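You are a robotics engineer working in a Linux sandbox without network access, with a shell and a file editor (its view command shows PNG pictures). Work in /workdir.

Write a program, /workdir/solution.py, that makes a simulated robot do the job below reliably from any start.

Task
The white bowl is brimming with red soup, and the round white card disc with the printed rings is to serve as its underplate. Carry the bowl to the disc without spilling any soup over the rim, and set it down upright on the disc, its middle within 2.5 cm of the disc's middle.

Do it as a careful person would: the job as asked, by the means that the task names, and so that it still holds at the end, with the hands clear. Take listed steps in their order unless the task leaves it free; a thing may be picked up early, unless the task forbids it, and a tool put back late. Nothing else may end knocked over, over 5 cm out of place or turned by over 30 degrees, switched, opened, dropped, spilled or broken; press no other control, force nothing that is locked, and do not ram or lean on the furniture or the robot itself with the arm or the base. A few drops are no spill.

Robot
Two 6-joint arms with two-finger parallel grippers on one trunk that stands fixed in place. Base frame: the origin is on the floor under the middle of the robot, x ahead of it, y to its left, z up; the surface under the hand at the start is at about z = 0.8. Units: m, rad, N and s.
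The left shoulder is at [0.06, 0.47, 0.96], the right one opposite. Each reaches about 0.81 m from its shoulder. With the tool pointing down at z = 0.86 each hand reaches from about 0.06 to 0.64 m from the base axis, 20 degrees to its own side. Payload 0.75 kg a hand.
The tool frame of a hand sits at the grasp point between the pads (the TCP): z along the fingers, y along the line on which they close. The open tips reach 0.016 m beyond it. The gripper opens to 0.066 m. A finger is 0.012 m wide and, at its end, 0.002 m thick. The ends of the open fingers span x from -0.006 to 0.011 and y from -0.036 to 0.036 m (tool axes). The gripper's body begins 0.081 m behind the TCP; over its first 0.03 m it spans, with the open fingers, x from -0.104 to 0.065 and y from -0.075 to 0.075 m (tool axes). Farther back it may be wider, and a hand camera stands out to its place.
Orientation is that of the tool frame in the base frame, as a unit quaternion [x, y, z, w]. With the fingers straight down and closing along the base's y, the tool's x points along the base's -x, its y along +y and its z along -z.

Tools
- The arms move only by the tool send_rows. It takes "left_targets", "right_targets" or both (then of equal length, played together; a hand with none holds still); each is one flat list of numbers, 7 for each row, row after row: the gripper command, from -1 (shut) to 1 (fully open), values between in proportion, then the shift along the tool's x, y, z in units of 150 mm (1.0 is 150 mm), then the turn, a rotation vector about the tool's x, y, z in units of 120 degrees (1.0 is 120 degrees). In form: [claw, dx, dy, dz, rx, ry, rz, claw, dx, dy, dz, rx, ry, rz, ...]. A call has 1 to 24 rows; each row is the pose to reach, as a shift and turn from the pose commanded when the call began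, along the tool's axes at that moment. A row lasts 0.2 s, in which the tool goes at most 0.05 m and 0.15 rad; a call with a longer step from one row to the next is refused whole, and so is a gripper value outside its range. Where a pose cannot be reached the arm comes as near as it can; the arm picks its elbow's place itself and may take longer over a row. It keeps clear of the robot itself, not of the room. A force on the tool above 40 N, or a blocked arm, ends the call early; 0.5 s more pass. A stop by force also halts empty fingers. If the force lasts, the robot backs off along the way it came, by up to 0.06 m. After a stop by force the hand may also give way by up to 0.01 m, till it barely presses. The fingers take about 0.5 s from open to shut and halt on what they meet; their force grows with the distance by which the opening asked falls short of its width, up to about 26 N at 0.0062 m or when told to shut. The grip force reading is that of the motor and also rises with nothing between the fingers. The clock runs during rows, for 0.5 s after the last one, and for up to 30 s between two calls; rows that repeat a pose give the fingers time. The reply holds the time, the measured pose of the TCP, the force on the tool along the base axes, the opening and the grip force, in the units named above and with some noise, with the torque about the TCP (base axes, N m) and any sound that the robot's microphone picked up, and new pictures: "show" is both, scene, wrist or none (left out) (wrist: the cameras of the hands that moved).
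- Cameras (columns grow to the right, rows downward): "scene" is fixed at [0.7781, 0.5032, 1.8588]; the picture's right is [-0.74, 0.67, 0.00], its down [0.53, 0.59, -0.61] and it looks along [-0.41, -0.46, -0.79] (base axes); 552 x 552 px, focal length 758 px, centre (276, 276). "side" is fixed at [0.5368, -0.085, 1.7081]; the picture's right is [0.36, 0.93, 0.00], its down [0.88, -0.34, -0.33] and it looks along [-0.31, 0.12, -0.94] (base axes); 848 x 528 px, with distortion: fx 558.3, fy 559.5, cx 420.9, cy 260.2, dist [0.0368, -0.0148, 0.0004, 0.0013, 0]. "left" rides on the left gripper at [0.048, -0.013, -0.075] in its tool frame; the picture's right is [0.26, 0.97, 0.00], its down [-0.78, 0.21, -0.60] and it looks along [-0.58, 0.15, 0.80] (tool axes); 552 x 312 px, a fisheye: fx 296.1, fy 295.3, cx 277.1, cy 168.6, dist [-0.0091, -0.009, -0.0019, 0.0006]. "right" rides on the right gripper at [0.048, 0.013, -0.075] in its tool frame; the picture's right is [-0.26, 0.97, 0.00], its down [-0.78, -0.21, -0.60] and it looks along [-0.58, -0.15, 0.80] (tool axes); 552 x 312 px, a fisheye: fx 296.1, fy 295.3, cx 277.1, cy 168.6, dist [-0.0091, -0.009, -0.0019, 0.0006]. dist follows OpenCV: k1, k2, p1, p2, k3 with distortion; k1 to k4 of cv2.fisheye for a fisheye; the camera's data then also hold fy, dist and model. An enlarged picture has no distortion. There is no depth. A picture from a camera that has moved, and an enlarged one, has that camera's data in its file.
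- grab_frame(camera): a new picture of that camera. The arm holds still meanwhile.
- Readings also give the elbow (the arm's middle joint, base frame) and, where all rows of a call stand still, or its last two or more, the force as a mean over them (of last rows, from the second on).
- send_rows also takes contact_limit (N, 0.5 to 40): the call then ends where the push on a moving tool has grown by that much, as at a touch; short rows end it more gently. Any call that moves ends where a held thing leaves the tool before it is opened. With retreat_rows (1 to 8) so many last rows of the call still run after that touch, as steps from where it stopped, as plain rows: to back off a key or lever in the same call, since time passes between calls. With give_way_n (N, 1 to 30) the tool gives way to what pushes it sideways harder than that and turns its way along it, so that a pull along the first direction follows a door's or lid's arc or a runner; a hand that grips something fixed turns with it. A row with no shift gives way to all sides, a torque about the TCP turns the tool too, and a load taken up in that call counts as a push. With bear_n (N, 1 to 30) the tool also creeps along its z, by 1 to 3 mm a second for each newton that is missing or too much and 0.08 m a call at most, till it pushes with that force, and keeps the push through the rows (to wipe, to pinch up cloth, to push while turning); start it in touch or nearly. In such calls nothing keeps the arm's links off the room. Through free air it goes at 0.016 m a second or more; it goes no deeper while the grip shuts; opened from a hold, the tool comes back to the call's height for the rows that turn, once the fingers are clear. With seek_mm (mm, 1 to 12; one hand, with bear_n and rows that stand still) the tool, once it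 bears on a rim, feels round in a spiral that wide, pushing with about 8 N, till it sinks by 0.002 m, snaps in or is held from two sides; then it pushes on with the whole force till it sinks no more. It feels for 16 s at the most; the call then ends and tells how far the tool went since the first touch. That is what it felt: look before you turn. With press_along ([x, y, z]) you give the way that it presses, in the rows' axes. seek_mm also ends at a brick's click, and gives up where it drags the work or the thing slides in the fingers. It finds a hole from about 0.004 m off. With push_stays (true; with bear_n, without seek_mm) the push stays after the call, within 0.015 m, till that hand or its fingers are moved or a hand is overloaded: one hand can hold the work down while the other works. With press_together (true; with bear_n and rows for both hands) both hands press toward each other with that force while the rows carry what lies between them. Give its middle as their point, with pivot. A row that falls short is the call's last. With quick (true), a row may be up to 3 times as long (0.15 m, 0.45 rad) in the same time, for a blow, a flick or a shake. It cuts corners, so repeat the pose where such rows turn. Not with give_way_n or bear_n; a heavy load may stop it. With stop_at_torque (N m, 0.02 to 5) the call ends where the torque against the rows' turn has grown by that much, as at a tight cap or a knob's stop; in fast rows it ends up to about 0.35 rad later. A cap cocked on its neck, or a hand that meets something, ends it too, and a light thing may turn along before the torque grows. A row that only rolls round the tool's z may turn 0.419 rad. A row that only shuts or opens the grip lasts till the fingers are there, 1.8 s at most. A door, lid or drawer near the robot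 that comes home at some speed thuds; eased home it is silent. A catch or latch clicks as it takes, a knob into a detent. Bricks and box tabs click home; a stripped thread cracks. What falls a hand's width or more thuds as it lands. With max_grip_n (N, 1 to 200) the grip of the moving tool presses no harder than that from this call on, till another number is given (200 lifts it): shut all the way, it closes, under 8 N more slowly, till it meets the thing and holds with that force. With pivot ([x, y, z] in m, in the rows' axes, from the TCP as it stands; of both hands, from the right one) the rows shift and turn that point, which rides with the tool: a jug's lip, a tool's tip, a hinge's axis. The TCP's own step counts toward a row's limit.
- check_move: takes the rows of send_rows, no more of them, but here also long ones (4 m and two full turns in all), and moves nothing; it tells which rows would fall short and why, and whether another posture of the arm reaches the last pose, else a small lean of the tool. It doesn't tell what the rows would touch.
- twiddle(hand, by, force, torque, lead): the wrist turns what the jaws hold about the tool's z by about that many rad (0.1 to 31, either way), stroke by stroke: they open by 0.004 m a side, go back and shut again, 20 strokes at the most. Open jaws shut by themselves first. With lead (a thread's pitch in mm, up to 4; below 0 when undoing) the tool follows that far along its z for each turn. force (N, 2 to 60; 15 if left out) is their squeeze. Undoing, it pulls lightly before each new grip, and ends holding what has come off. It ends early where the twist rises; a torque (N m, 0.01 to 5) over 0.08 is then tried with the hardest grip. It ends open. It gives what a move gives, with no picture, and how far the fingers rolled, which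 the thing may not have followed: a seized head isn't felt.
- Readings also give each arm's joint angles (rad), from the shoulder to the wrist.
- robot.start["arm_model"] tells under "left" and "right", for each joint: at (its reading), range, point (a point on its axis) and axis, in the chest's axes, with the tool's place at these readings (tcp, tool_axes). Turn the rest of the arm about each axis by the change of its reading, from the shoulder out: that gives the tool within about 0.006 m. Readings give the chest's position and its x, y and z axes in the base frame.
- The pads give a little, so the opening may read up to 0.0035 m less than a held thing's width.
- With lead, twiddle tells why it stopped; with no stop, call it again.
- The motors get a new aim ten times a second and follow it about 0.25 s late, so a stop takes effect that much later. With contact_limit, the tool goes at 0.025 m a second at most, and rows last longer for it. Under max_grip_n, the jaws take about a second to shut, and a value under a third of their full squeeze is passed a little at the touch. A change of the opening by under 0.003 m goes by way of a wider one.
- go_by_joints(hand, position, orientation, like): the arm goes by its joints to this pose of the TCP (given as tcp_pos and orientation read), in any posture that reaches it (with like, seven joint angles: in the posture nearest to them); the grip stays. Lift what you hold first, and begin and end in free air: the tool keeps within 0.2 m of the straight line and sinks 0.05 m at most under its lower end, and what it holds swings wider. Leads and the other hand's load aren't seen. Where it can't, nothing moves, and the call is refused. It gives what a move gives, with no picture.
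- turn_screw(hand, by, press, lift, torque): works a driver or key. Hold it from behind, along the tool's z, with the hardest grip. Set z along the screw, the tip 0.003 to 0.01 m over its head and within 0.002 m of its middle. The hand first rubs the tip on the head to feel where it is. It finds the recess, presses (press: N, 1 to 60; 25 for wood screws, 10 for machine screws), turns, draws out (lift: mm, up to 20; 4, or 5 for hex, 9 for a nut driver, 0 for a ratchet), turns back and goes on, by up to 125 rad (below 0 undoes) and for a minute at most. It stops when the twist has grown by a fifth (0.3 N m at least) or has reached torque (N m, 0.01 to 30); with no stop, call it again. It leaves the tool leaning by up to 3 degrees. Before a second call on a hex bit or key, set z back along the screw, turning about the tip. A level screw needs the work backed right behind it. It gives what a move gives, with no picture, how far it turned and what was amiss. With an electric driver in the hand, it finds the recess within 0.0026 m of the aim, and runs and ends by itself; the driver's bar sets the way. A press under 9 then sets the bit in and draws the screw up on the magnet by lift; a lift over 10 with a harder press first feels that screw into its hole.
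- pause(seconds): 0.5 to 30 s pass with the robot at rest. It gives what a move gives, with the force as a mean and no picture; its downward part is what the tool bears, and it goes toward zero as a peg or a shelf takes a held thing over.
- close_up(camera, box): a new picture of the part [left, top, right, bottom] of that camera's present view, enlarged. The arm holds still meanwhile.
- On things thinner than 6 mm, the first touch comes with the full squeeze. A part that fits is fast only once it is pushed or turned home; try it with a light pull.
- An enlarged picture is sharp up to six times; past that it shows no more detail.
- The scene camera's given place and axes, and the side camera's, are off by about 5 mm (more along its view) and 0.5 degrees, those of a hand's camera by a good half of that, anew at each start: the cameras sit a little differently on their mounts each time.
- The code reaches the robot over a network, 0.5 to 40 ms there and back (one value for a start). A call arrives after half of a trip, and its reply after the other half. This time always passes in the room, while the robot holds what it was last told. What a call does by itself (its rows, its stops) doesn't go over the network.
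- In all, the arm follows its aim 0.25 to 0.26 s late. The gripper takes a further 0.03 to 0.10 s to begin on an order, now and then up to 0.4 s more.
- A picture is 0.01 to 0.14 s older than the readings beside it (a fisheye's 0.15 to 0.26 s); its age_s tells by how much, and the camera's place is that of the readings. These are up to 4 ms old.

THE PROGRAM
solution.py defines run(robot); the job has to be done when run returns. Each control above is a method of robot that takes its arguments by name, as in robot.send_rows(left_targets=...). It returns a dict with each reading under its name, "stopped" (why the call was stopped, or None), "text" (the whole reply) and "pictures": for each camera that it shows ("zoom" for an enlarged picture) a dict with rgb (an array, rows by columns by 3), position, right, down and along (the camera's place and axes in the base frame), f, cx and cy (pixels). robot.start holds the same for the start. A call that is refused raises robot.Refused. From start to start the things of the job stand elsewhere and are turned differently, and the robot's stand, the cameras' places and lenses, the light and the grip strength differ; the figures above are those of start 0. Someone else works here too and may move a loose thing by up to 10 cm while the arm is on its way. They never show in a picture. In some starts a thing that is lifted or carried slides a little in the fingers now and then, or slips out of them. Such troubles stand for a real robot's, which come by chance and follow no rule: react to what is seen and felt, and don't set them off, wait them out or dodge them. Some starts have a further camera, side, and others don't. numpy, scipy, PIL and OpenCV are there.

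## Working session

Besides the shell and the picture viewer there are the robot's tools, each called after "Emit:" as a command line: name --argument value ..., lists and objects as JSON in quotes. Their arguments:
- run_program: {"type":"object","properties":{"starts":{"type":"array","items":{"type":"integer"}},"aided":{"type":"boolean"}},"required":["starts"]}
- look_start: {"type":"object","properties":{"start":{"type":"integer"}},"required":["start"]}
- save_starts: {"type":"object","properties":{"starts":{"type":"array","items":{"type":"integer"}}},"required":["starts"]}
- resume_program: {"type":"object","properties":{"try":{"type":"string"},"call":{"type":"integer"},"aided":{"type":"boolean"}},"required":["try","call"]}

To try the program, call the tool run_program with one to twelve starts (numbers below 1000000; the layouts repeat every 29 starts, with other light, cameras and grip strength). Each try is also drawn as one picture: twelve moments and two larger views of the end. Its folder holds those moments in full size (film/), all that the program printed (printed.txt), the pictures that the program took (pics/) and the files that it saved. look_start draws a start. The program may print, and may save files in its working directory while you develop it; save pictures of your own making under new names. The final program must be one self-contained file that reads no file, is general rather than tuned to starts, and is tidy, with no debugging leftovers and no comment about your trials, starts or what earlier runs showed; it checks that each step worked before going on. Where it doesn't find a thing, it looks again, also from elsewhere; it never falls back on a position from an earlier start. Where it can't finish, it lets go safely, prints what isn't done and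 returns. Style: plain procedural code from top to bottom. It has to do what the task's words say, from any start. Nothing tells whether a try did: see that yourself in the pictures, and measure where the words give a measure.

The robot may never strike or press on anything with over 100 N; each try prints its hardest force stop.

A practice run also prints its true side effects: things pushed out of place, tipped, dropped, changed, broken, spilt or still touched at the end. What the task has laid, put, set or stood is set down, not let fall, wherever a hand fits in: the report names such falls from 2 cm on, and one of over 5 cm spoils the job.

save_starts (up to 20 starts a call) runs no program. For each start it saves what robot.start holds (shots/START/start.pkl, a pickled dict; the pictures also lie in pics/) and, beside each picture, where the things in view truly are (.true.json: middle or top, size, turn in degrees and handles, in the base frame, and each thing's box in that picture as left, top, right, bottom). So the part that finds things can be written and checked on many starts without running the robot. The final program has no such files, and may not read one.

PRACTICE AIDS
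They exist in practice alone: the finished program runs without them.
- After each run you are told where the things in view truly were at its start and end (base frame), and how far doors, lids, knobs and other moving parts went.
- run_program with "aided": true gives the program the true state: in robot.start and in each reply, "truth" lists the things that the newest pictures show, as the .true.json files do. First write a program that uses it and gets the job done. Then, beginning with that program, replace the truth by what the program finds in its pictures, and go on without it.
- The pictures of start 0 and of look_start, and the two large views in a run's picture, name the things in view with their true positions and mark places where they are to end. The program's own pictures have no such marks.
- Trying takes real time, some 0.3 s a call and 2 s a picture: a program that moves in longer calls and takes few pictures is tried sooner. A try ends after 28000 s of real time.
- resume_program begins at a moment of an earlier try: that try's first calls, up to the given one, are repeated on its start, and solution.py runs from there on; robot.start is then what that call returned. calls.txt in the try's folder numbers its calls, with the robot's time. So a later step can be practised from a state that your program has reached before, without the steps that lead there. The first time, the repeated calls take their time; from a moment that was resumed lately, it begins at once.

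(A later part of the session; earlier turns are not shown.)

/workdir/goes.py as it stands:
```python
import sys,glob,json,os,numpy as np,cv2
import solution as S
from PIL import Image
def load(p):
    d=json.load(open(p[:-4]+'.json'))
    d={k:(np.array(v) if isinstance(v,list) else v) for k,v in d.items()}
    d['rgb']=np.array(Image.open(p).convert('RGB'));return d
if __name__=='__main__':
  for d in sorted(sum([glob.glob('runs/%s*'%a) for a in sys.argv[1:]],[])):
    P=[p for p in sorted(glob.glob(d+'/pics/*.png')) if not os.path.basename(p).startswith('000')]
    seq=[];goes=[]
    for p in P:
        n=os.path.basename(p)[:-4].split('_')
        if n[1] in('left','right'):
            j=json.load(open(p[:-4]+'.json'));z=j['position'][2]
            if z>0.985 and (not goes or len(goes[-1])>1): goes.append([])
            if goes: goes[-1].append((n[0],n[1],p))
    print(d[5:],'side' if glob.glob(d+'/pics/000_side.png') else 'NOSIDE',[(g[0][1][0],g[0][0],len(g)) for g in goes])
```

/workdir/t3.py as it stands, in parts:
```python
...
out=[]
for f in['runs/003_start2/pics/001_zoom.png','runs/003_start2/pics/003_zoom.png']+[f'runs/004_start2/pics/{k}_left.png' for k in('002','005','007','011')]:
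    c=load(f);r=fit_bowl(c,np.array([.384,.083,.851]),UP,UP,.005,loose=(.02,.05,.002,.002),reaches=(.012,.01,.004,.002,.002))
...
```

View /workdir/v/drop031.png

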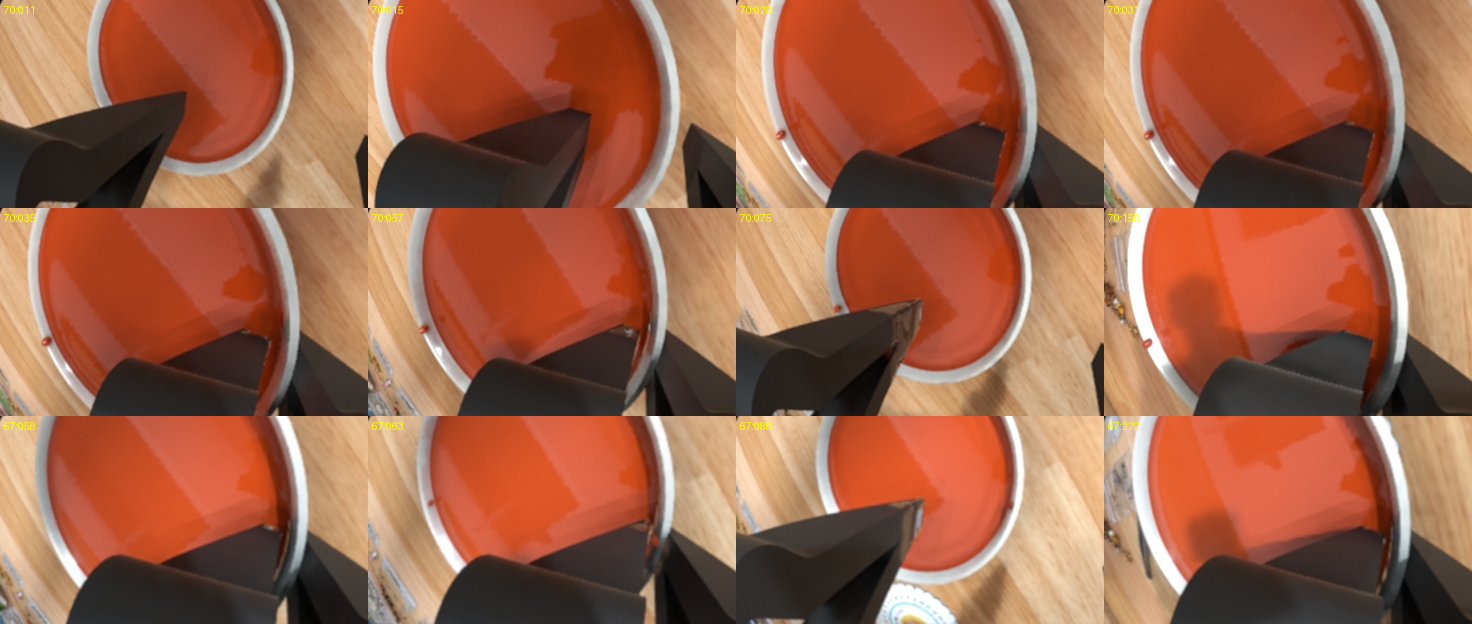

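View /workdir/v/ends.png

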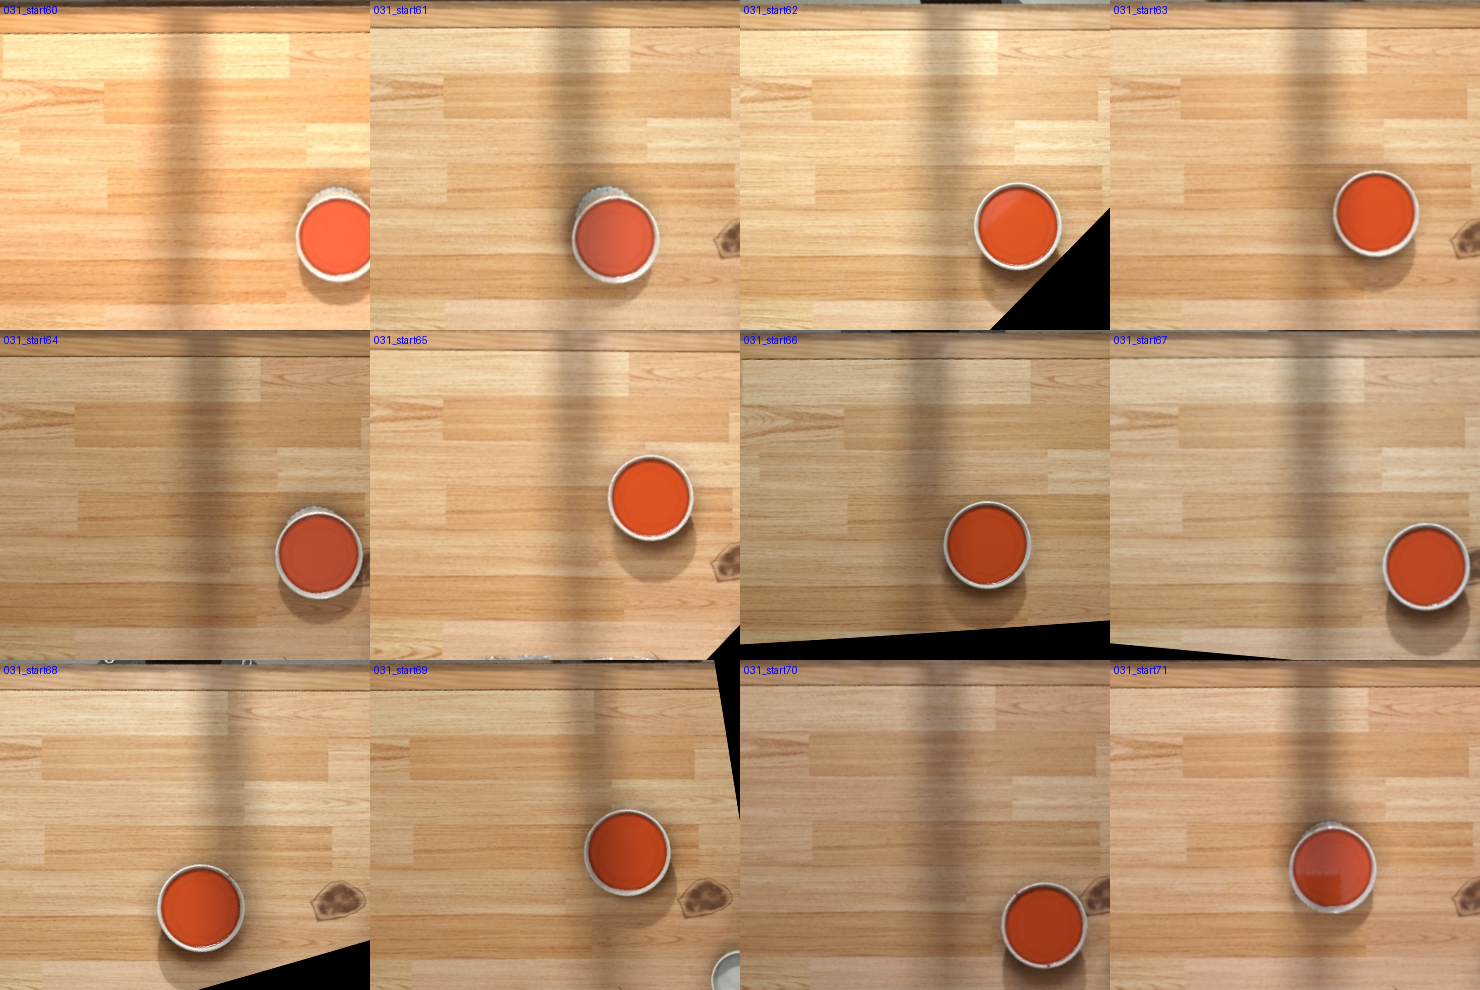

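Emit:
run_program --starts '[72,73,74,75,76,77,78,79,80,81,82,83]' --aided false

```text
start 72: the program ran to its end; ended at 110 s after 101 calls; force stops 0; side effects: none; picture: runs/032_start72/film.png
truly, at the start (base frame, m): bead bowl middle [0.455, -0.067, 0.826], turned 11.0 degrees; braiding disc middle [0.571, 0.071, 0.801], turned 52.0 degrees; gift box lid middle [0.595, 0.355, 0.824], turned -86.0 degrees; gift box middle [0.595, 0.355, 0.815], turned -86.0 degrees; dip dish middle [0.705, 0.3, 0.815], turned -90.0 degrees
truly, at the end (base frame, m): bead bowl middle [0.572, 0.068, 0.827], turned 32.0 degrees; braiding disc middle [0.574, 0.069, 0.801], turned 52.0 degrees; chasing hammer middle [0.323, -0.697, 0.812], turned 88.0 degrees; order card middle [0.435, -0.635, 0.8], turned -87.0 degrees; gift box lid middle [0.595, 0.355, 0.824], turned -86.0 degrees; steel bench block middle [0.595, -0.47, 0.81], turned -85.0 degrees; gift box middle [0.595, 0.355, 0.815], turned -86.0 degrees; rubber stamp middle [0.59, -0.58, 0.839], turned -10.0 degrees; silver bangle middle [0.595, 0.53, 0.804], turned -90.0 degrees
truly, parts that move: tweezer leg turns from 0 (shut) to 8 (open) degrees: -0 at the start, -0 to -0 on the way, -0 at the end; dark bracelet last link turns from 0 (shut) to 100 (open) degrees: -0 at the start, -0 to -0 on the way, -0 at the end; eye pin bag zip turns from 0 (shut) to 80 (open) degrees: -0 at the start, -0 to -0 on the way, -0 at the end; head pin bag zip turns from 0 (shut) to 80 (open) degrees: -0 at the start, -0 to -0 on the way, -0 at the end
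The bowl stands on the disc, about 2 mm from its middle.

start 73: the program ran to its end; ended at 118 s after 106 calls; force stops 0; side effects: none; picture: runs/032_start73/film.png
truly, at the start (base frame, m): bead bowl middle [0.366, -0.117, 0.826], turned 80.0 degrees; braiding disc middle [0.507, 0.1, 0.801], turned 82.0 degrees; gift box lid middle [0.545, 0.355, 0.824], turned -86.0 degrees; gift box middle [0.545, 0.355, 0.815], turned -86.0 degrees; dip dish middle [0.655, 0.3, 0.815], turned -90.0 degrees; crimp tube packet middle [0.703, 0.032, 0.804], turned -90.0 degrees; head pin middle [0.715, 0.107, 0.803], turned -90.0 degrees; tweezers middle [0.712, 0.157, 0.803], turned -90.0 degrees; tweezer leg middle [0.723, 0.159, 0.803], turned to -0.0 degrees (shut 0.0, open 8.0); head pin bag middle [0.731, 0.105, 0.803], turned -90.0 degrees; copper wire reel middle [0.64, 0.385, 0.81], turned -90.0 degrees; crimp bead packet middle [0.695, -0.046, 0.802], turned -90.0 degrees
truly, at the end (base frame, m): bead bowl middle [0.509, 0.098, 0.827], turned 105.0 degrees; braiding disc middle [0.509, 0.099, 0.801], turned 83.0 degrees; spray bottle middle [0.305, 0.625, 0.935], turned -180.0 degrees; gift box lid middle [0.545, 0.355, 0.824], turned -86.0 degrees; chasing hammer middle [0.273, -0.697, 0.812], turned 88.0 degrees; steel bench block middle [0.545, -0.47, 0.81], turned -85.0 degrees; gift box middle [0.545, 0.355, 0.815], turned -86.0 degrees; order card middle [0.385, -0.635, 0.8], turned -87.0 degrees; rubber stamp middle [0.54, -0.58, 0.839], turned -10.0 degrees; measuring jug middle [0.335, 0.77, 0.872], turned 110.0 degrees; resin pendant middle [0.613, 0.473, 0.803], turned -30.0 degrees; copper blank middle [0.615,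 -0.475, 0.801], turned -90.0 degrees; silver ring middle [0.615, 0.53, 0.803], turned -90.0 degrees; copper wire reel middle [0.64, 0.385, 0.81], turned -90.0 degrees; leather tag middle [0.662, -0.424, 0.801], turned -96.0 degrees
truly, parts that move: tweezer leg turns from 0 (shut) to 8 (open) degrees: -0 at the start, -0 to -0 on the way, -0 at the end; dark bracelet last link turns from 0 (shut) to 100 (open) degrees: -0 at the start, -0 to -0 on the way, -0 at the end; eye pin bag zip turns from 0 (shut) to 80 (open) degrees: -0 at the start, -0 to -0 on the way, -0 at the end; head pin bag zip turns from 0 (shut) to 80 (open) degrees: -0 at the start, -0 to -0 on the way, -0 at the end; amber bracelet second link turns from 0 (shut) to 100 (open) degrees: -0 at the start, -0 to -0 on the way, -0 at the end
The bowl stands on the disc, about 2 mm from its middle.

start 74: the program ran to its end; ended at 182 s after 149 calls; force stops 0; side effects: none; picture: runs/032_start74/film.png
truly, at the start (base frame, m): bead bowl middle [0.487, -0.023, 0.826], turned -26.0 degrees; braiding disc middle [0.542, 0.008, 0.801], turned -177.0 degrees; steel bench block middle [0.595, -0.52, 0.81], turned -85.0 degrees; crimp bead packet middle [0.745, -0.096, 0.802], turned -90.0 degrees; eye pin bag middle [0.768, -0.158, 0.801], turned -90.0 degrees
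truly, at the end (base frame, m): bead bowl middle [0.532, 0.005, 0.827], turned -19.0 degrees; braiding disc middle [0.53, -0.005, 0.801], turned -177.0 degrees; spray bottle trigger middle [0.392, 0.575, 1.025], turned to -0.0 degrees (shut 0.0, open 20.0); spray bottle middle [0.355, 0.575, 0.935], turned -180.0 degrees; sponge middle [0.465, 0.575, 0.816]; measuring jug middle [0.385, 0.72, 0.872], turned 110.0 degrees; chasing hammer middle [0.323, -0.747, 0.812], turned 88.0 degrees; gift box lid middle [0.595, 0.305, 0.824], turned -86.0 degrees; silver bangle middle [0.595, 0.48, 0.804], turned -90.0 degrees; steel bench block middle [0.595, -0.52, 0.81], turned -85.0 degrees; gift box middle [0.595, 0.305, 0.815], turned -86.0 degrees; order card middle [0.435, -0.685, 0.8], turned -87.0 degrees; rubber stamp middle [0.59, -0.63, 0.839], turned -10.0 degrees; resin pendant middle [0.663, 0.423, 0.803], turned -30.0 degrees
truly, parts that move: spray bottle trigger turns from 0 (shut) to 20 (open) degrees: -0 at the start, -0 to -0 on the way, -0 at the end; tweezer leg turns from 0 (shut) to 8 (open) degrees: -0 at the start, -0 to -0 on the way, -0 at the end; head pin bag zip turns from 0 (shut) to 80 (open) degrees: -0 at the start, -0 to -0 on the way, -0 at the end; dark bracelet last link turns from 0 (shut) to 100 (open) degrees: -0 at the start, -0 to -0 on the way, -0 at the end
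The bowl stands on the disc, about 1 mm from its middle.

start 75: the program ran to its end; ended at 214 s after 170 calls; force stops 0; side effects: none; picture: runs/032_start75/film.png
truly, at the start (base frame, m): bead bowl middle [0.518, -0.089, 0.826], turned -76.0 degrees; braiding disc middle [0.629, 0.045, 0.801], turned -89.0 degrees
truly, at the end (base frame, m): bead bowl middle [0.625, 0.043, 0.827], turned -47.0 degrees; braiding disc middle [0.632, 0.043, 0.801], turned -89.0 degrees; spray bottle trigger middle [0.392, 0.574, 1.025], turned to -0.0 degrees (shut 0.0, open 20.0); spray bottle middle [0.355, 0.574, 0.935], turned 179.0 degrees; sponge middle [0.465, 0.575, 0.816]; measuring jug middle [0.385, 0.72, 0.872], turned 110.0 degrees; chasing hammer middle [0.323, -0.747, 0.812], turned 88.0 degrees; gift box lid middle [0.595, 0.305, 0.824], turned -86.0 degrees; silver bangle middle [0.595, 0.48, 0.804], turned -90.0 degrees; steel bench block middle [0.595, -0.52, 0.81], turned -85.0 degrees; gift box middle [0.595, 0.305, 0.815], turned -86.0 degrees; order card middle [0.435, -0.685, 0.8], turned -87.0 degrees; resin pendant middle [0.663, 0.423, 0.803], turned -30.0 degrees
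truly, parts that move: spray bottle trigger turns from 0 (shut) to 20 (open) degrees: -0 at the start, -0 to -0 on the way, -0 at the end; eye pin bag zip turns from 0 (shut) to 80 (open) degrees: -0 at the start, -0 to -0 on the way, -0 at the end; dark bracelet last link turns from 0 (shut) to 100 (open) degrees: -0 at the start, -0 to -0 on the way, -0 at the end; dark bracelet tenth link turns from 0 (shut) to 100 (open) degrees: -0 at the start, -0 to -0 on the way, -0 at the end; earring hook turns from 0 (shut) to 80 (open) degrees: 0 at the start, 0 to 0 on the way, 0 at the end; tweezer leg turns from 0 (shut) to 8 (open) degrees: -0 at the start, -0 to -0 on the way, -0 at the end; head pin bag zip turns from 0 (shut) to 80 (open) degrees: -0 at the start, -0 to -0 on the way, -0 at the end; curing lamp key slides from 0 (shut) to 2 (open) mm: -0 at the start, -0 to -0 on the way, -0 at the end
The bowl stands on the disc, about 5 mm from its middle.

start 76: the program ran to its end; ended at 109 s after 97 calls; force stops 0; side effects: none; picture: runs/032_start76/film.png
truly, at the start (base frame, m): bead bowl middle [0.362, 0.019, 0.826], turned 113.0 degrees; braiding disc middle [0.557, 0.131, 0.801], turned -76.0 degrees; gift box lid middle [0.595, 0.355, 0.824], turned -86.0 degrees
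truly, at the end (base frame, m): bead bowl middle [0.558, 0.127, 0.827], turned 142.0 degrees; braiding disc middle [0.559, 0.129, 0.801], turned -76.0 degrees; chasing hammer middle [0.323, -0.697, 0.812], turned 88.0 degrees; order card middle [0.435, -0.635, 0.8], turned -87.0 degrees; gift box lid middle [0.595, 0.355, 0.824], turned -86.0 degrees; steel bench block middle [0.595, -0.47, 0.81], turned -85.0 degrees; gift box middle [0.595, 0.355, 0.815], turned -86.0 degrees; rubber stamp middle [0.59, -0.58, 0.839], turned -10.0 degrees; silver bangle middle [0.595, 0.53, 0.804], turned -90.0 degrees
truly, parts that move: spray bottle trigger turns from 0 (shut) to 20 (open) degrees: -0 at the start, -0 to -0 on the way, -0 at the end; head pin bag zip turns from 0 (shut) to 80 (open) degrees: -0 at the start, -0 to -0 on the way, -0 at the end; tweezer leg turns from 0 (shut) to 8 (open) degrees: -0 at the start, -0 to -0 on the way, -0 at the end
The bowl stands on the disc, about 4 mm from its middle.

start 77: the program ran to its end; ended at 178 s after 154 calls; force stops 0; side effects: none; picture: runs/032_start77/film.png
truly, at the start (base frame, m): bead bowl middle [0.322, -0.203, 0.826], turned -87.0 degrees; braiding disc middle [0.502, 0.033, 0.801], turned -71.0 degrees; gift box lid middle [0.545, 0.305, 0.824], turned -86.0 degrees; gift box middle [0.545, 0.305, 0.815], turned -86.0 degrees; dip dish middle [0.655, 0.25, 0.815], turned -90.0 degrees; copper wire reel middle [0.64, 0.335, 0.81], turned -90.0 degrees; tweezers middle [0.712, 0.107, 0.803], turned -90.0 degrees; crimp tube packet middle [0.703, -0.018, 0.804], turned -90.0 degrees; tweezer leg middle [0.723, 0.109, 0.803], turned to -0.0 degrees (shut 0.0, open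 8.0); crimp bead packet middle [0.695, -0.096, 0.802], turned -90.0 degrees; head pin bag middle [0.731, 0.055, 0.803], turned -90.0 degrees; steel bench block middle [0.545, -0.52, 0.81], turned -85.0 degrees; eye pin bag middle [0.718, -0.158, 0.801], turned -90.0 degrees
truly, at the end (base frame, m): bead bowl middle [0.507, 0.038, 0.827], turned -81.0 degrees; braiding disc middle [0.504, 0.036, 0.801], turned -71.0 degrees; spray bottle middle [0.305, 0.575, 0.935], turned -180.0 degrees; sponge middle [0.415, 0.575, 0.816]; gift box lid middle [0.545, 0.305, 0.824], turned -86.0 degrees; measuring jug middle [0.335, 0.72, 0.872], turned 110.0 degrees; silver bangle middle [0.545, 0.48, 0.804], turned -90.0 degrees; steel bench block middle [0.545, -0.52, 0.81], turned -85.0 degrees; gift box middle [0.545, 0.305, 0.815], turned -86.0 degrees; chasing hammer middle [0.273, -0.747, 0.812], turned 88.0 degrees; order card middle [0.385, -0.685, 0.8], turned -87.0 degrees; rubber stamp middle [0.54, -0.63, 0.839], turned -10.0 degrees; resin pendant middle [0.613, 0.423, 0.803], turned -30.0 degrees; silver ring middle [0.615, 0.48, 0.803], turned -90.0 degrees; copper blank middle [0.615, -0.525, 0.801], turned -90.0 degrees; copper wire reel middle [0.64, 0.335, 0.81], turned -90.0 degrees
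truly, parts that move: tweezer leg turns from 0 (shut) to 8 (open) degrees: -0 at the start, -0 to -0 on the way, -0 at the end; eye pin bag zip turns from 0 (shut) to 80 (open) degrees: -0 at the start, -0 to -0 on the way, -0 at the end; dark bracelet last link turns from 0 (shut) to 100 (open) degrees: -0 at the start, -0 to -0 on the way, -0 at the end; earring hook turns from 0 (shut) to 80 (open) degrees: 0 at the start, 0 to 0 on the way, 0 at the end; head pin bag zip turns from 0 (shut) to 80 (open) degrees: -0 at the start, -0 to -0 on the way, -0 at the end; green bag zip turns from 0 (shut) to 80 (open) degrees: -0 at the start, -0 to -0 on the way, -0 at the end
The bowl stands on the disc, about 5 mm from its middle.

start 78: the program ran to its end; ended at 138 s after 125 calls; force stops 0; side effects: none; picture: runs/032_start78/film.png
truly, at the start (base frame, m): bead bowl middle [0.354, -0.295, 0.826], turned 61.0 degrees; braiding disc middle [0.491, 0.047, 0.801], turned 92.0 degrees
truly, at the end (base frame, m): bead bowl middle [0.494, 0.049, 0.827], turned 79.0 degrees; braiding disc middle [0.493, 0.049, 0.801], turned 92.0 degrees; spray bottle middle [0.305, 0.575, 0.935], turned 180.0 degrees; sponge middle [0.415, 0.575, 0.816]; gift box lid middle [0.545, 0.305, 0.824], turned -86.0 degrees; steel bench block middle [0.545, -0.52, 0.81], turned -85.0 degrees; silver bangle middle [0.545, 0.48, 0.804], turned -90.0 degrees; gift box middle [0.545, 0.305, 0.815], turned -86.0 degrees; measuring jug middle [0.335, 0.72, 0.872], turned 110.0 degrees; chasing hammer middle [0.273, -0.747, 0.812], turned 88.0 degrees; rubber stamp middle [0.54, -0.63, 0.839], turned -10.0 degrees; order card middle [0.385, -0.685, 0.8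], turned -87.0 degrees; silver ring middle [0.615, 0.48, 0.803], turned -90.0 degrees; copper blank middle [0.615, -0.525, 0.801], turned -90.0 degrees; leather tag middle [0.662, -0.474, 0.801], turned -96.0 degrees
truly, parts that move: eye pin bag zip turns from 0 (shut) to 80 (open) degrees: -0 at the start, -0 to -0 on the way, -0 at the end; dark bracelet last link turns from 0 (shut) to 100 (open) degrees: -0 at the start, -0 to -0 on the way, -0 at the end; earring hook turns from 0 (shut) to 80 (open) degrees: 0 at the start, 0 to 0 on the way, 0 at the end; tweezer leg turns from 0 (shut) to 8 (open) degrees: -0 at the start, -0 to -0 on the way, -0 at the end; head pin bag zip turns from 0 (shut) to 80 (open) degrees: -0 at the start, -0 to -0 on the way, -0 at the end; dark bracelet fifth link turns from 0 (shut) to 100 (open) degrees: -0 at the start, -0 to -0 on the way, -0 at the end
The bowl stands on the disc, about 3 mm from its middle.

start 79: the program ran to its end; ended at 127 s after 107 calls; force stops 0; side effects: none; picture: runs/032_start79/film.png
truly, at the start (base frame, m): bead bowl middle [0.454, -0.054, 0.826], turned 1.0 degrees; braiding disc middle [0.648, 0.108, 0.801], turned -94.0 degrees; gift box lid middle [0.595, 0.355, 0.824], turned -86.0 degrees; gift box middle [0.595, 0.355, 0.815], turned -86.0 degrees; spray bottle trigger middle [0.392, 0.625, 1.025], turned to -0.0 degrees (shut 0.0, open 20.0); dip dish middle [0.705, 0.3, 0.815], turned -90.0 degrees; copper wire reel middle [0.69, 0.385, 0.81], turned -90.0 degrees; spray bottle middle [0.355, 0.625, 0.935], turned 180.0 degrees
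truly, at the end (base frame, m): bead bowl middle [0.654, 0.106, 0.827], turned 18.0 degrees; braiding disc middle [0.65, 0.107, 0.801], turned -95.0 degrees; spray bottle trigger middle [0.392, 0.625, 1.025], turned to -0.0 degrees (shut 0.0, open 20.0); spray bottle middle [0.355, 0.625, 0.935], turned 180.0 degrees; chasing hammer middle [0.323, -0.697, 0.812], turned 88.0 degrees; sponge middle [0.465, 0.625, 0.816]; gift box lid middle [0.595, 0.355, 0.824], turned -86.0 degrees; order card middle [0.435, -0.635, 0.8], turned -87.0 degrees; gift box middle [0.595, 0.355, 0.815], turned -86.0 degrees; steel bench block middle [0.595, -0.47, 0.81], turned -85.0 degrees; silver bangle middle [0.595, 0.53, 0.804], turned -90.0 degrees; rubber stamp middle [0.59, -0.58, 0.839], turned -10.0 degrees; measuring jug middle [0.385, 0.77, 0.872], turned 110.0 degrees; resin pendant middle [0.663, 0.473, 0.803], turned -30.0 degrees
truly, parts that move: spray bottle trigger turns from 0 (shut) to 20 (open) degrees: -0 at the start, -0 to -0 on the way, -0 at the end; tweezer leg turns from 0 (shut) to 8 (open) degrees: -0 at the start, -0 to -0 on the way, -0 at the end; dark bracelet last link turns from 0 (shut) to 100 (open) degrees: -0 at the start, -0 to -0 on the way, -0 at the end; eye pin bag zip turns from 0 (shut) to 80 (open) degrees: -0 at the start, -0 to -0 on the way, -0 at the end; head pin bag zip turns from 0 (shut) to 80 (open) degrees: -0 at the start, -0 to -0 on the way, -0 at the end; amber bracelet first link turns from 0 (shut) to 100 (open) degrees: -0 at the start, -0 to -0 on the way, -0 at the end; amber bracelet second link turns from 0 (shut) to 100 (open) degrees: -0 at the start, -0 to -0 on the way, -0 at the end; earring hook turns from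 0 (shut) to 80 (open) degrees: 0 at the start, 0 to 0 on the way, 0 at the end
The bowl stands on the disc, about 6 mm from its middle.

start 80: the program ran to its end; ended at 172 s after 153 calls; force stops 0; side effects: none; picture: runs/032_start80/film.png
truly, at the start (base frame, m): bead bowl middle [0.486, -0.106, 0.826], turned 80.0 degrees; braiding disc middle [0.549, 0.052, 0.801], turned 150.0 degrees; gift box lid middle [0.595, 0.355, 0.824], turned -86.0 degrees; gift box middle [0.595, 0.355, 0.815], turned -86.0 degrees; dip dish middle [0.705, 0.3, 0.815], turned -90.0 degrees
truly, at the end (base frame, m): bead bowl middle [0.552, 0.051, 0.827], turned 106.0 degrees; braiding disc middle [0.551, 0.051, 0.801], turned 150.0 degrees; chasing hammer middle [0.323, -0.697, 0.812], turned 88.0 degrees; sponge middle [0.465, 0.625, 0.816]; gift box lid middle [0.595, 0.355, 0.824], turned -86.0 degrees; order card middle [0.435, -0.635, 0.8], turned -87.0 degrees; gift box middle [0.595, 0.355, 0.815], turned -86.0 degrees; steel bench block middle [0.595, -0.47, 0.81], turned -85.0 degrees; silver bangle middle [0.595, 0.53, 0.804], turned -90.0 degrees; rubber stamp middle [0.59, -0.58, 0.839], turned -10.0 degrees; resin pendant middle [0.663, 0.473, 0.803], turned -30.0 degrees
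truly, parts that move: spray bottle trigger turns from 0 (shut) to 20 (open) degrees: -0 at the start, -0 to -0 on the way, -0 at the end; dark bracelet last link turns from 0 (shut) to 100 (open) degrees: -0 at the start, -0 to -0 on the way, -0 at the end; earring hook turns from 0 (shut) to 80 (open) degrees: 0 at the start, 0 to 0 on the way, 0 at the end; dark bracelet tenth link turns from 0 (shut) to 100 (open) degrees: -0 at the start, -0 to -0 on the way, -0 at the end; dark bracelet ninth link turns from 0 (shut) to 100 (open) degrees: -0 at the start, -0 to -0 on the way, -0 at the end; eye pin bag zip turns from 0 (shut) to 80 (open) degrees: -0 at the start, -0 to -0 on the way, -0 at the end; tweezer leg turns from 0 (shut) to 8 (open) degrees: -0 at the start, -0 to -0 on the way, -0 at the end
The bowl stands on the disc, about 2 mm from its middle.

start 81: the program ran to its end; ended at 181 s after 166 calls; force stops 0; side effects: none; picture: runs/032_start81/film.png
truly, at the start (base frame, m): bead bowl middle [0.519, -0.19, 0.826], turned 30.0 degrees; braiding disc middle [0.552, 0.047, 0.801], turned -83.0 degrees; gift box lid middle [0.595, 0.305, 0.824], turned -86.0 degrees; gift box middle [0.595, 0.305, 0.815], turned -86.0 degrees; dip dish middle [0.705, 0.25, 0.815], turned -90.0 degrees
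truly, at the end (base frame, m): bead bowl middle [0.553, 0.047, 0.827], turned 53.0 degrees; braiding disc middle [0.553, 0.046, 0.801], turned -83.0 degrees; spray bottle middle [0.355, 0.575, 0.935], turned -180.0 degrees; sponge middle [0.465, 0.575, 0.816]; measuring jug middle [0.385, 0.72, 0.872], turned 110.0 degrees; chasing hammer middle [0.323, -0.747, 0.812], turned 88.0 degrees; gift box lid middle [0.595, 0.305, 0.824], turned -86.0 degrees; silver bangle middle [0.595, 0.48, 0.804], turned -90.0 degrees; steel bench block middle [0.595, -0.52, 0.81], turned -85.0 degrees; gift box middle [0.595, 0.305, 0.815], turned -86.0 degrees; order card middle [0.435, -0.685, 0.8], turned -87.0 degrees; rubber stamp middle [0.59, -0.63, 0.839], turned -10.0 degrees
truly, parts that move: eye pin bag zip turns from 0 (shut) to 80 (open) degrees: -0 at the start, -0 to -0 on the way, -0 at the end; dark bracelet last link turns from 0 (shut) to 100 (open) degrees: -0 at the start, -0 to -0 on the way, -0 at the end; green bag zip turns from 0 (shut) to 80 (open) degrees: -0 at the start, -0 to -0 on the way, -0 at the end; earring hook turns from 0 (shut) to 80 (open) degrees: 0 at the start, 0 to 0 on the way, 0 at the end; tweezer leg turns from 0 (shut) to 8 (open) degrees: -0 at the start, -0 to -0 on the way, -0 at the end
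The bowl stands on the disc, about 1 mm from its middle.

start 82: the program ran to its end; ended at 254 s after 215 calls; force stops 0; side effects: spilled 5 ml or g; spilled 5 ml, and the words allow no drop; something was spilt; picture: runs/032_start82/film.png
truly, at the start (base frame, m): bead bowl middle [0.435, 0.026, 0.826], turned -68.0 degrees; braiding disc middle [0.546, 0.17, 0.801], turned 36.0 degrees; gift box lid middle [0.545, 0.405, 0.824], turned -86.0 degrees; gift box middle [0.545, 0.405, 0.815], turned -86.0 degrees; dip dish middle [0.655, 0.35, 0.815], turned -90.0 degrees; copper wire reel middle [0.64, 0.435, 0.81], turned -90.0 degrees; resin pendant middle [0.613, 0.523, 0.803], turned -30.0 degrees; silver bangle middle [0.545, 0.58, 0.804], turned -90.0 degrees; spray bottle middle [0.305, 0.675, 0.935], turned -180.0 degrees; tweezers middle [0.712, 0.207, 0.803], turned -90.0 degrees; tweezer leg middle [0.723, 0.209, 0.803], turned to -0.0 degrees (shut 0.0, open 8.0); sponge middle [0.415, 0.675, 0.816]; head pin middle [0.715, 0.157, 0.803], turned -90.0 degrees; head pin bag middle [0.731, 0.155, 0.803], turned -90.0 degrees; crimp tube packet middle [0.703, 0.082, 0.804], turned -90.0 degrees; amber bracelet first link middle [0.78, 0.21, 0.801], turned to -0.0 degrees (shut 0.0, open 100.0)
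truly, at the end (base frame, m): bead bowl middle [0.552, 0.164, 0.827], turned -39.0 degrees; braiding disc middle [0.555, 0.161, 0.801], turned 32.0 degrees; spray bottle middle [0.305, 0.675, 0.935], turned -180.0 degrees; chasing hammer middle [0.273, -0.647, 0.812], turned 88.0 degrees; order card middle [0.385, -0.585, 0.8], turned -87.0 degrees; gift box lid middle [0.545, 0.405, 0.824], turned -86.0 degrees; rubber stamp middle [0.54, -0.53, 0.839], turned -10.0 degrees; steel bench block middle [0.545, -0.42, 0.81], turned -85.0 degrees; gift box middle [0.545, 0.405, 0.815], turned -86.0 degrees; sponge middle [0.415, 0.675, 0.816]; silver bangle middle [0.545, 0.58, 0.804], turned -90.0 degrees; copper blank middle [0.615, -0.425, 0.801], turned -90.0 degrees; resin pendant middle [0.613, 0.523, 0.803], turned -30.0 degrees; copper wire reel middle [0.64, 0.435, 0.81], turned -90.0 degrees; dip dish middle [0.655, 0.35, 0.815], turned -90.0 degrees; silver ring middle [0.615, 0.58, 0.803], turned -90.0 degrees
truly, parts that move: tweezer leg turns from 0 (shut) to 8 (open) degrees: -0 at the start, -0 to -0 on the way, -0 at the end; amber bracelet first link turns from 0 (shut) to 100 (open) degrees: -0 at the start, -0 to -0 on the way, -0 at the end; dark bracelet last link turns from 0 (shut) to 100 (open) degrees: -0 at the start, -0 to -0 on the way, -0 at the end; eye pin bag zip turns from 0 (shut) to 80 (open) degrees: -0 at the start, -0 to -0 on the way, -0 at the end; head pin bag zip turns from 0 (shut) to 80 (open) degrees: -0 at the start, -0 to -0 on the way, -0 at the end
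The bowl stands on the disc, about 3 mm from its middle.

start 83: the program ran to its end; ended at 189 s after 166 calls; force stops 0; side effects: none; picture: runs/032_start83/film.png
truly, at the start (base frame, m): bead bowl middle [0.362, -0.146, 0.826], turned 56.0 degrees; braiding disc middle [0.477, 0.107, 0.801], turned 50.0 degrees; gift box lid middle [0.545, 0.355, 0.824], turned -86.0 degrees; gift box middle [0.545, 0.355, 0.815], turned -86.0 degrees; steel bench block middle [0.545, -0.47, 0.81], turned -85.0 degrees; dip dish middle [0.655, 0.3, 0.815], turned -90.0 degrees; crimp tube packet middle [0.703, 0.032, 0.804], turned -90.0 degrees; eye pin bag middle [0.717, -0.108, 0.801], turned -90.0 degrees; crimp bead packet middle [0.695, -0.046, 0.802], turned -90.0 degrees; tweezers middle [0.712, 0.157, 0.803], turned -90.0 degrees; head pin bag middle [0.731, 0.105, 0.803], turned -90.0 degrees; tweezer leg middle [0.723, 0.159, 0.803], turned to -0.0 degrees (shut 0.0, open 8.0); leather tag middle [0.662, -0.424, 0.801], turned -96.0 degrees; drop earring middle [0.72, -0.021, 0.806], turned -90.0 degrees
truly, at the end (base frame, m): bead bowl middle [0.478, 0.107, 0.827], turned 79.0 degrees; braiding disc middle [0.48, 0.104, 0.801], turned 50.0 degrees; spray bottle middle [0.305, 0.625, 0.935], turned 180.0 degrees; gift box lid middle [0.545, 0.355, 0.824], turned -86.0 degrees; chasing hammer middle [0.273, -0.697, 0.812], turned 88.0 degrees; gift box middle [0.545, 0.355, 0.815], turned -86.0 degrees; steel bench block middle [0.545, -0.47, 0.81], turned -85.0 degrees; order card middle [0.385, -0.635, 0.8], turned -87.0 degrees; silver bangle middle [0.545, 0.53, 0.804], turned -90.0 degrees; measuring jug middle [0.335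, 0.77, 0.872], turned 110.0 degrees; copper blank middle [0.615, -0.475, 0.801], turned -90.0 degrees; silver ring middle [0.615, 0.53, 0.803], turned -90.0 degrees; copper wire reel middle [0.64, 0.385, 0.81], turned -90.0 degrees
truly, parts that move: tweezer leg turns from 0 (shut) to 8 (open) degrees: -0 at the start, -0 to -0 on the way, -0 at the end; eye pin bag zip turns from 0 (shut) to 80 (open) degrees: -0 at the start, -0 to -0 on the way, -0 at the end; dark bracelet last link turns from 0 (shut) to 100 (open) degrees: -0 at the start, -0 to -0 on the way, -0 at the end; head pin bag zip turns from 0 (shut) to 80 (open) degrees: -0 at the start, -0 to -0 on the way, -0 at the end
The bowl stands on the disc, about 1 mm from its middle.
```

View /workdir/runs/032_start82/film.png

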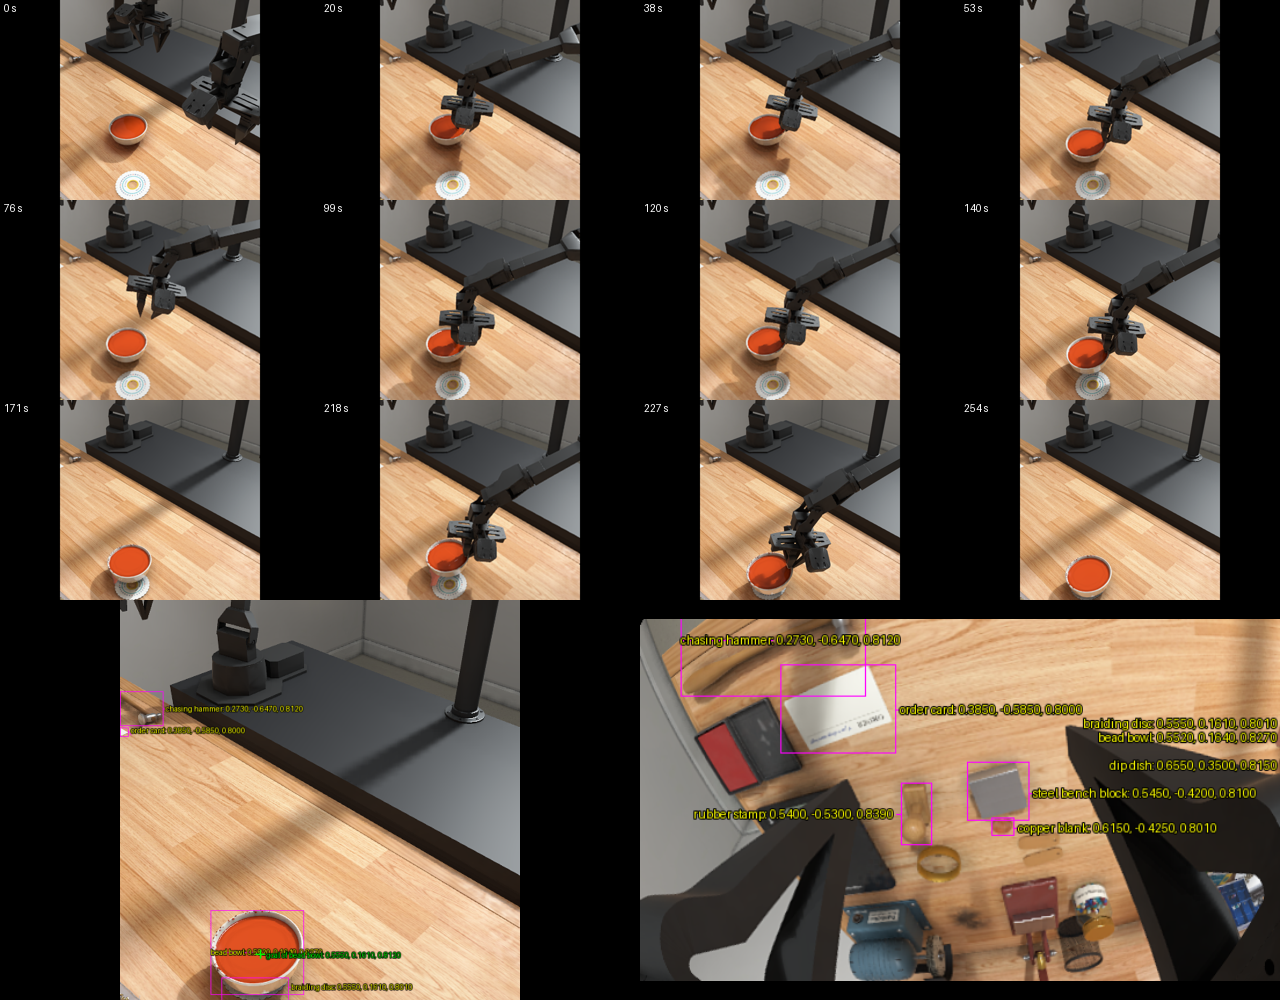

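View /workdir/runs/032_start75/film.png

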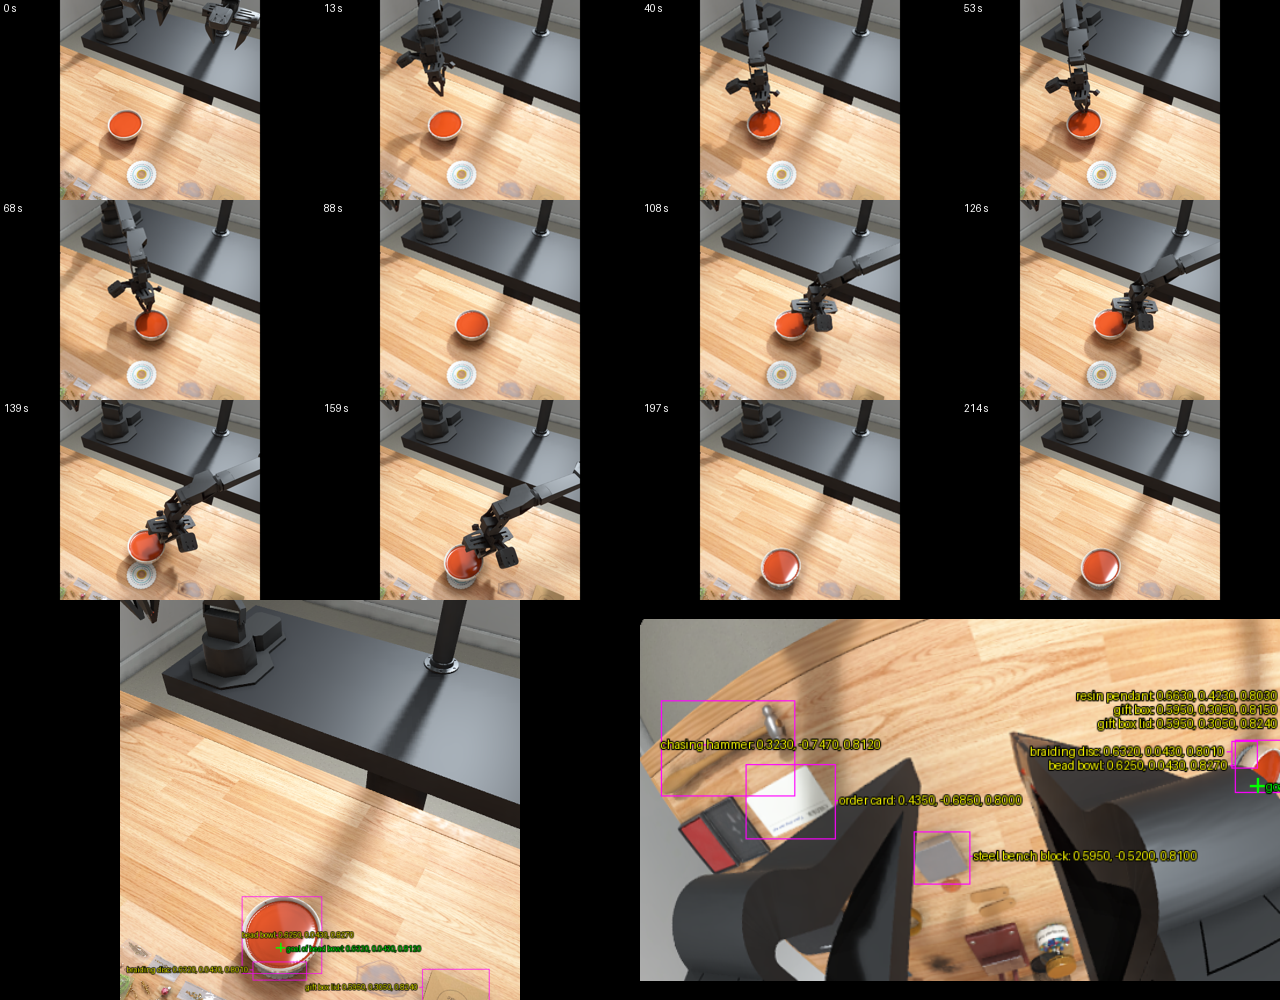

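View /workdir/runs/032_start74/film.png

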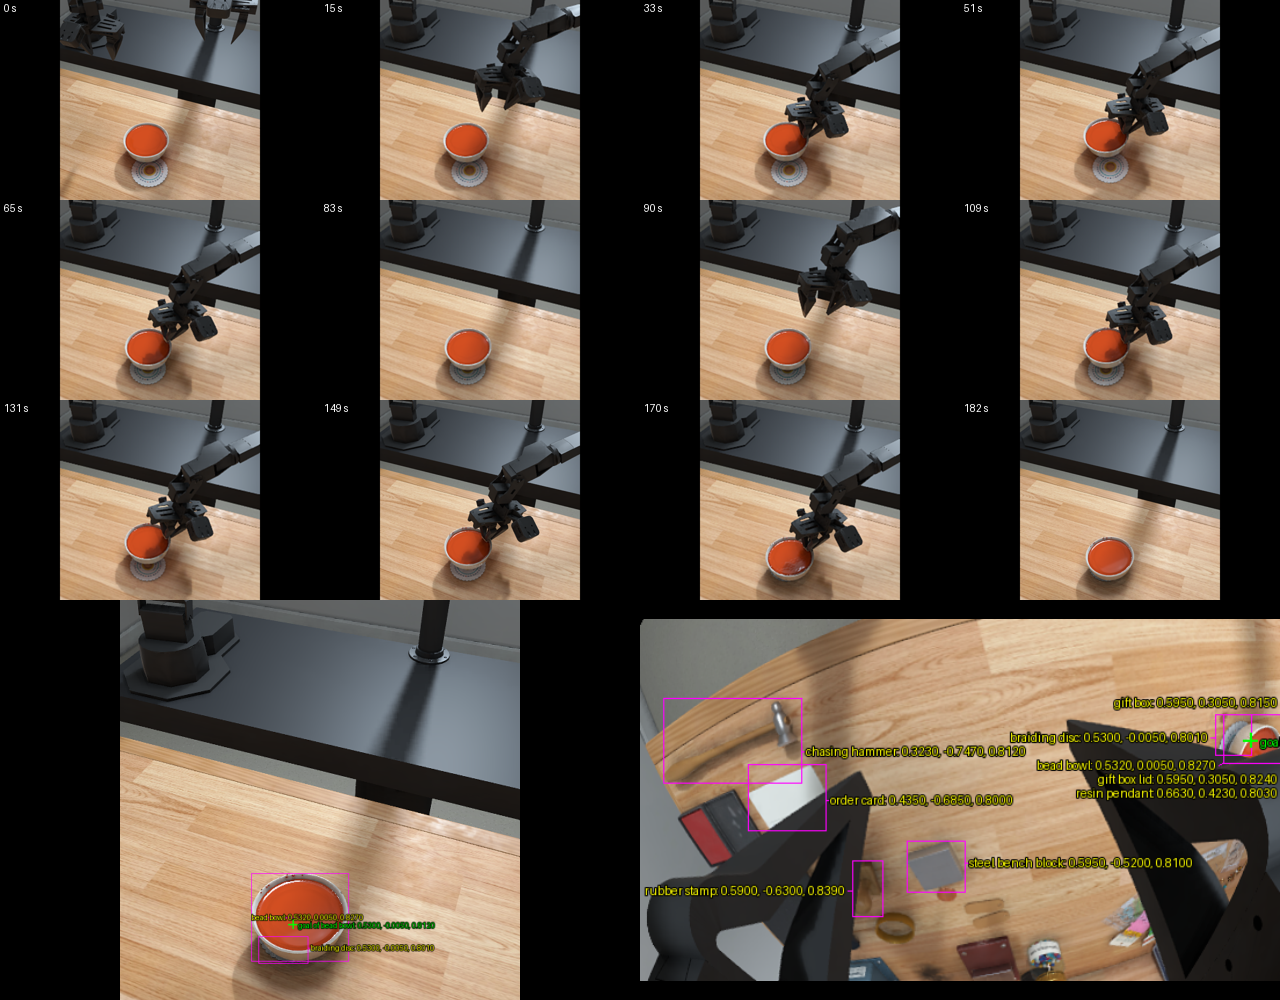

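```bash
cd /workdir; python3 goes.py 032; python3 seat2.py 032_start82 032_start75 032_start74; ls runs/032_start82/pics/*left.png | sed 's#.*/pics/##; s#_left.png##' | tr '\n' ' '
```

```text
032_start72 side [('l', '010', 23)]
032_start73 side [('l', '010', 23)]
032_start74 side [('l', '009', 15), ('l', '082', 21)]
032_start75 side [('r', '009', 16), ('l', '089', 18)]
032_start76 side [('l', '009', 21)]
032_start77 side [('r', '008', 13), ('r', '079', 19)]
032_start78 side [('r', '011', 25)]
032_start79 side [('l', '009', 20)]
032_start80 side [('r', '009', 19), ('l', '097', 15)]
032_start81 side [('r', '009', 19), ('l', '106', 16)]
032_start82 side [('l', '009', 15), ('l', '084', 19), ('l', '169', 17)]
032_start83 side [('r', '008', 17), ('l', '097', 20)]
032_start74 
   l009: 62 7 7 0 0 1 0 0 1 1 10@059 0 0 
   l082: 63 7 ? 10@107 0 0 0 3 0 0 0 1 0 1 0 1 0 0 1
032_start75 
   r009: 54 6 1 1 1 0 0 0 1 0 12@064 1 1 1 
   l089: 54 4 1 0 0 0 0 0 1 0 0 1 1 1 0 0
032_start82 
   l009: 53 6 2 3 2 1 16@050 0 2 1 3 0 1 
   l084: 62 3 10 1 1 0 0 0 0 0 2 11@141 0 0 1 1 1 
   l169: 53 9 1 0 1 0 1 0 1 3 0 0 0 0 1
000 009 011 015 029 033 036 040 045 050 053 056 060 063 065 069 084 086 090 093 106 109 113 116 119 123 126 131 136 141 143 145 149 152 155 169 171 175 187 189 191 195 198 201 204 208 213 218 223 226 229 233 
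```

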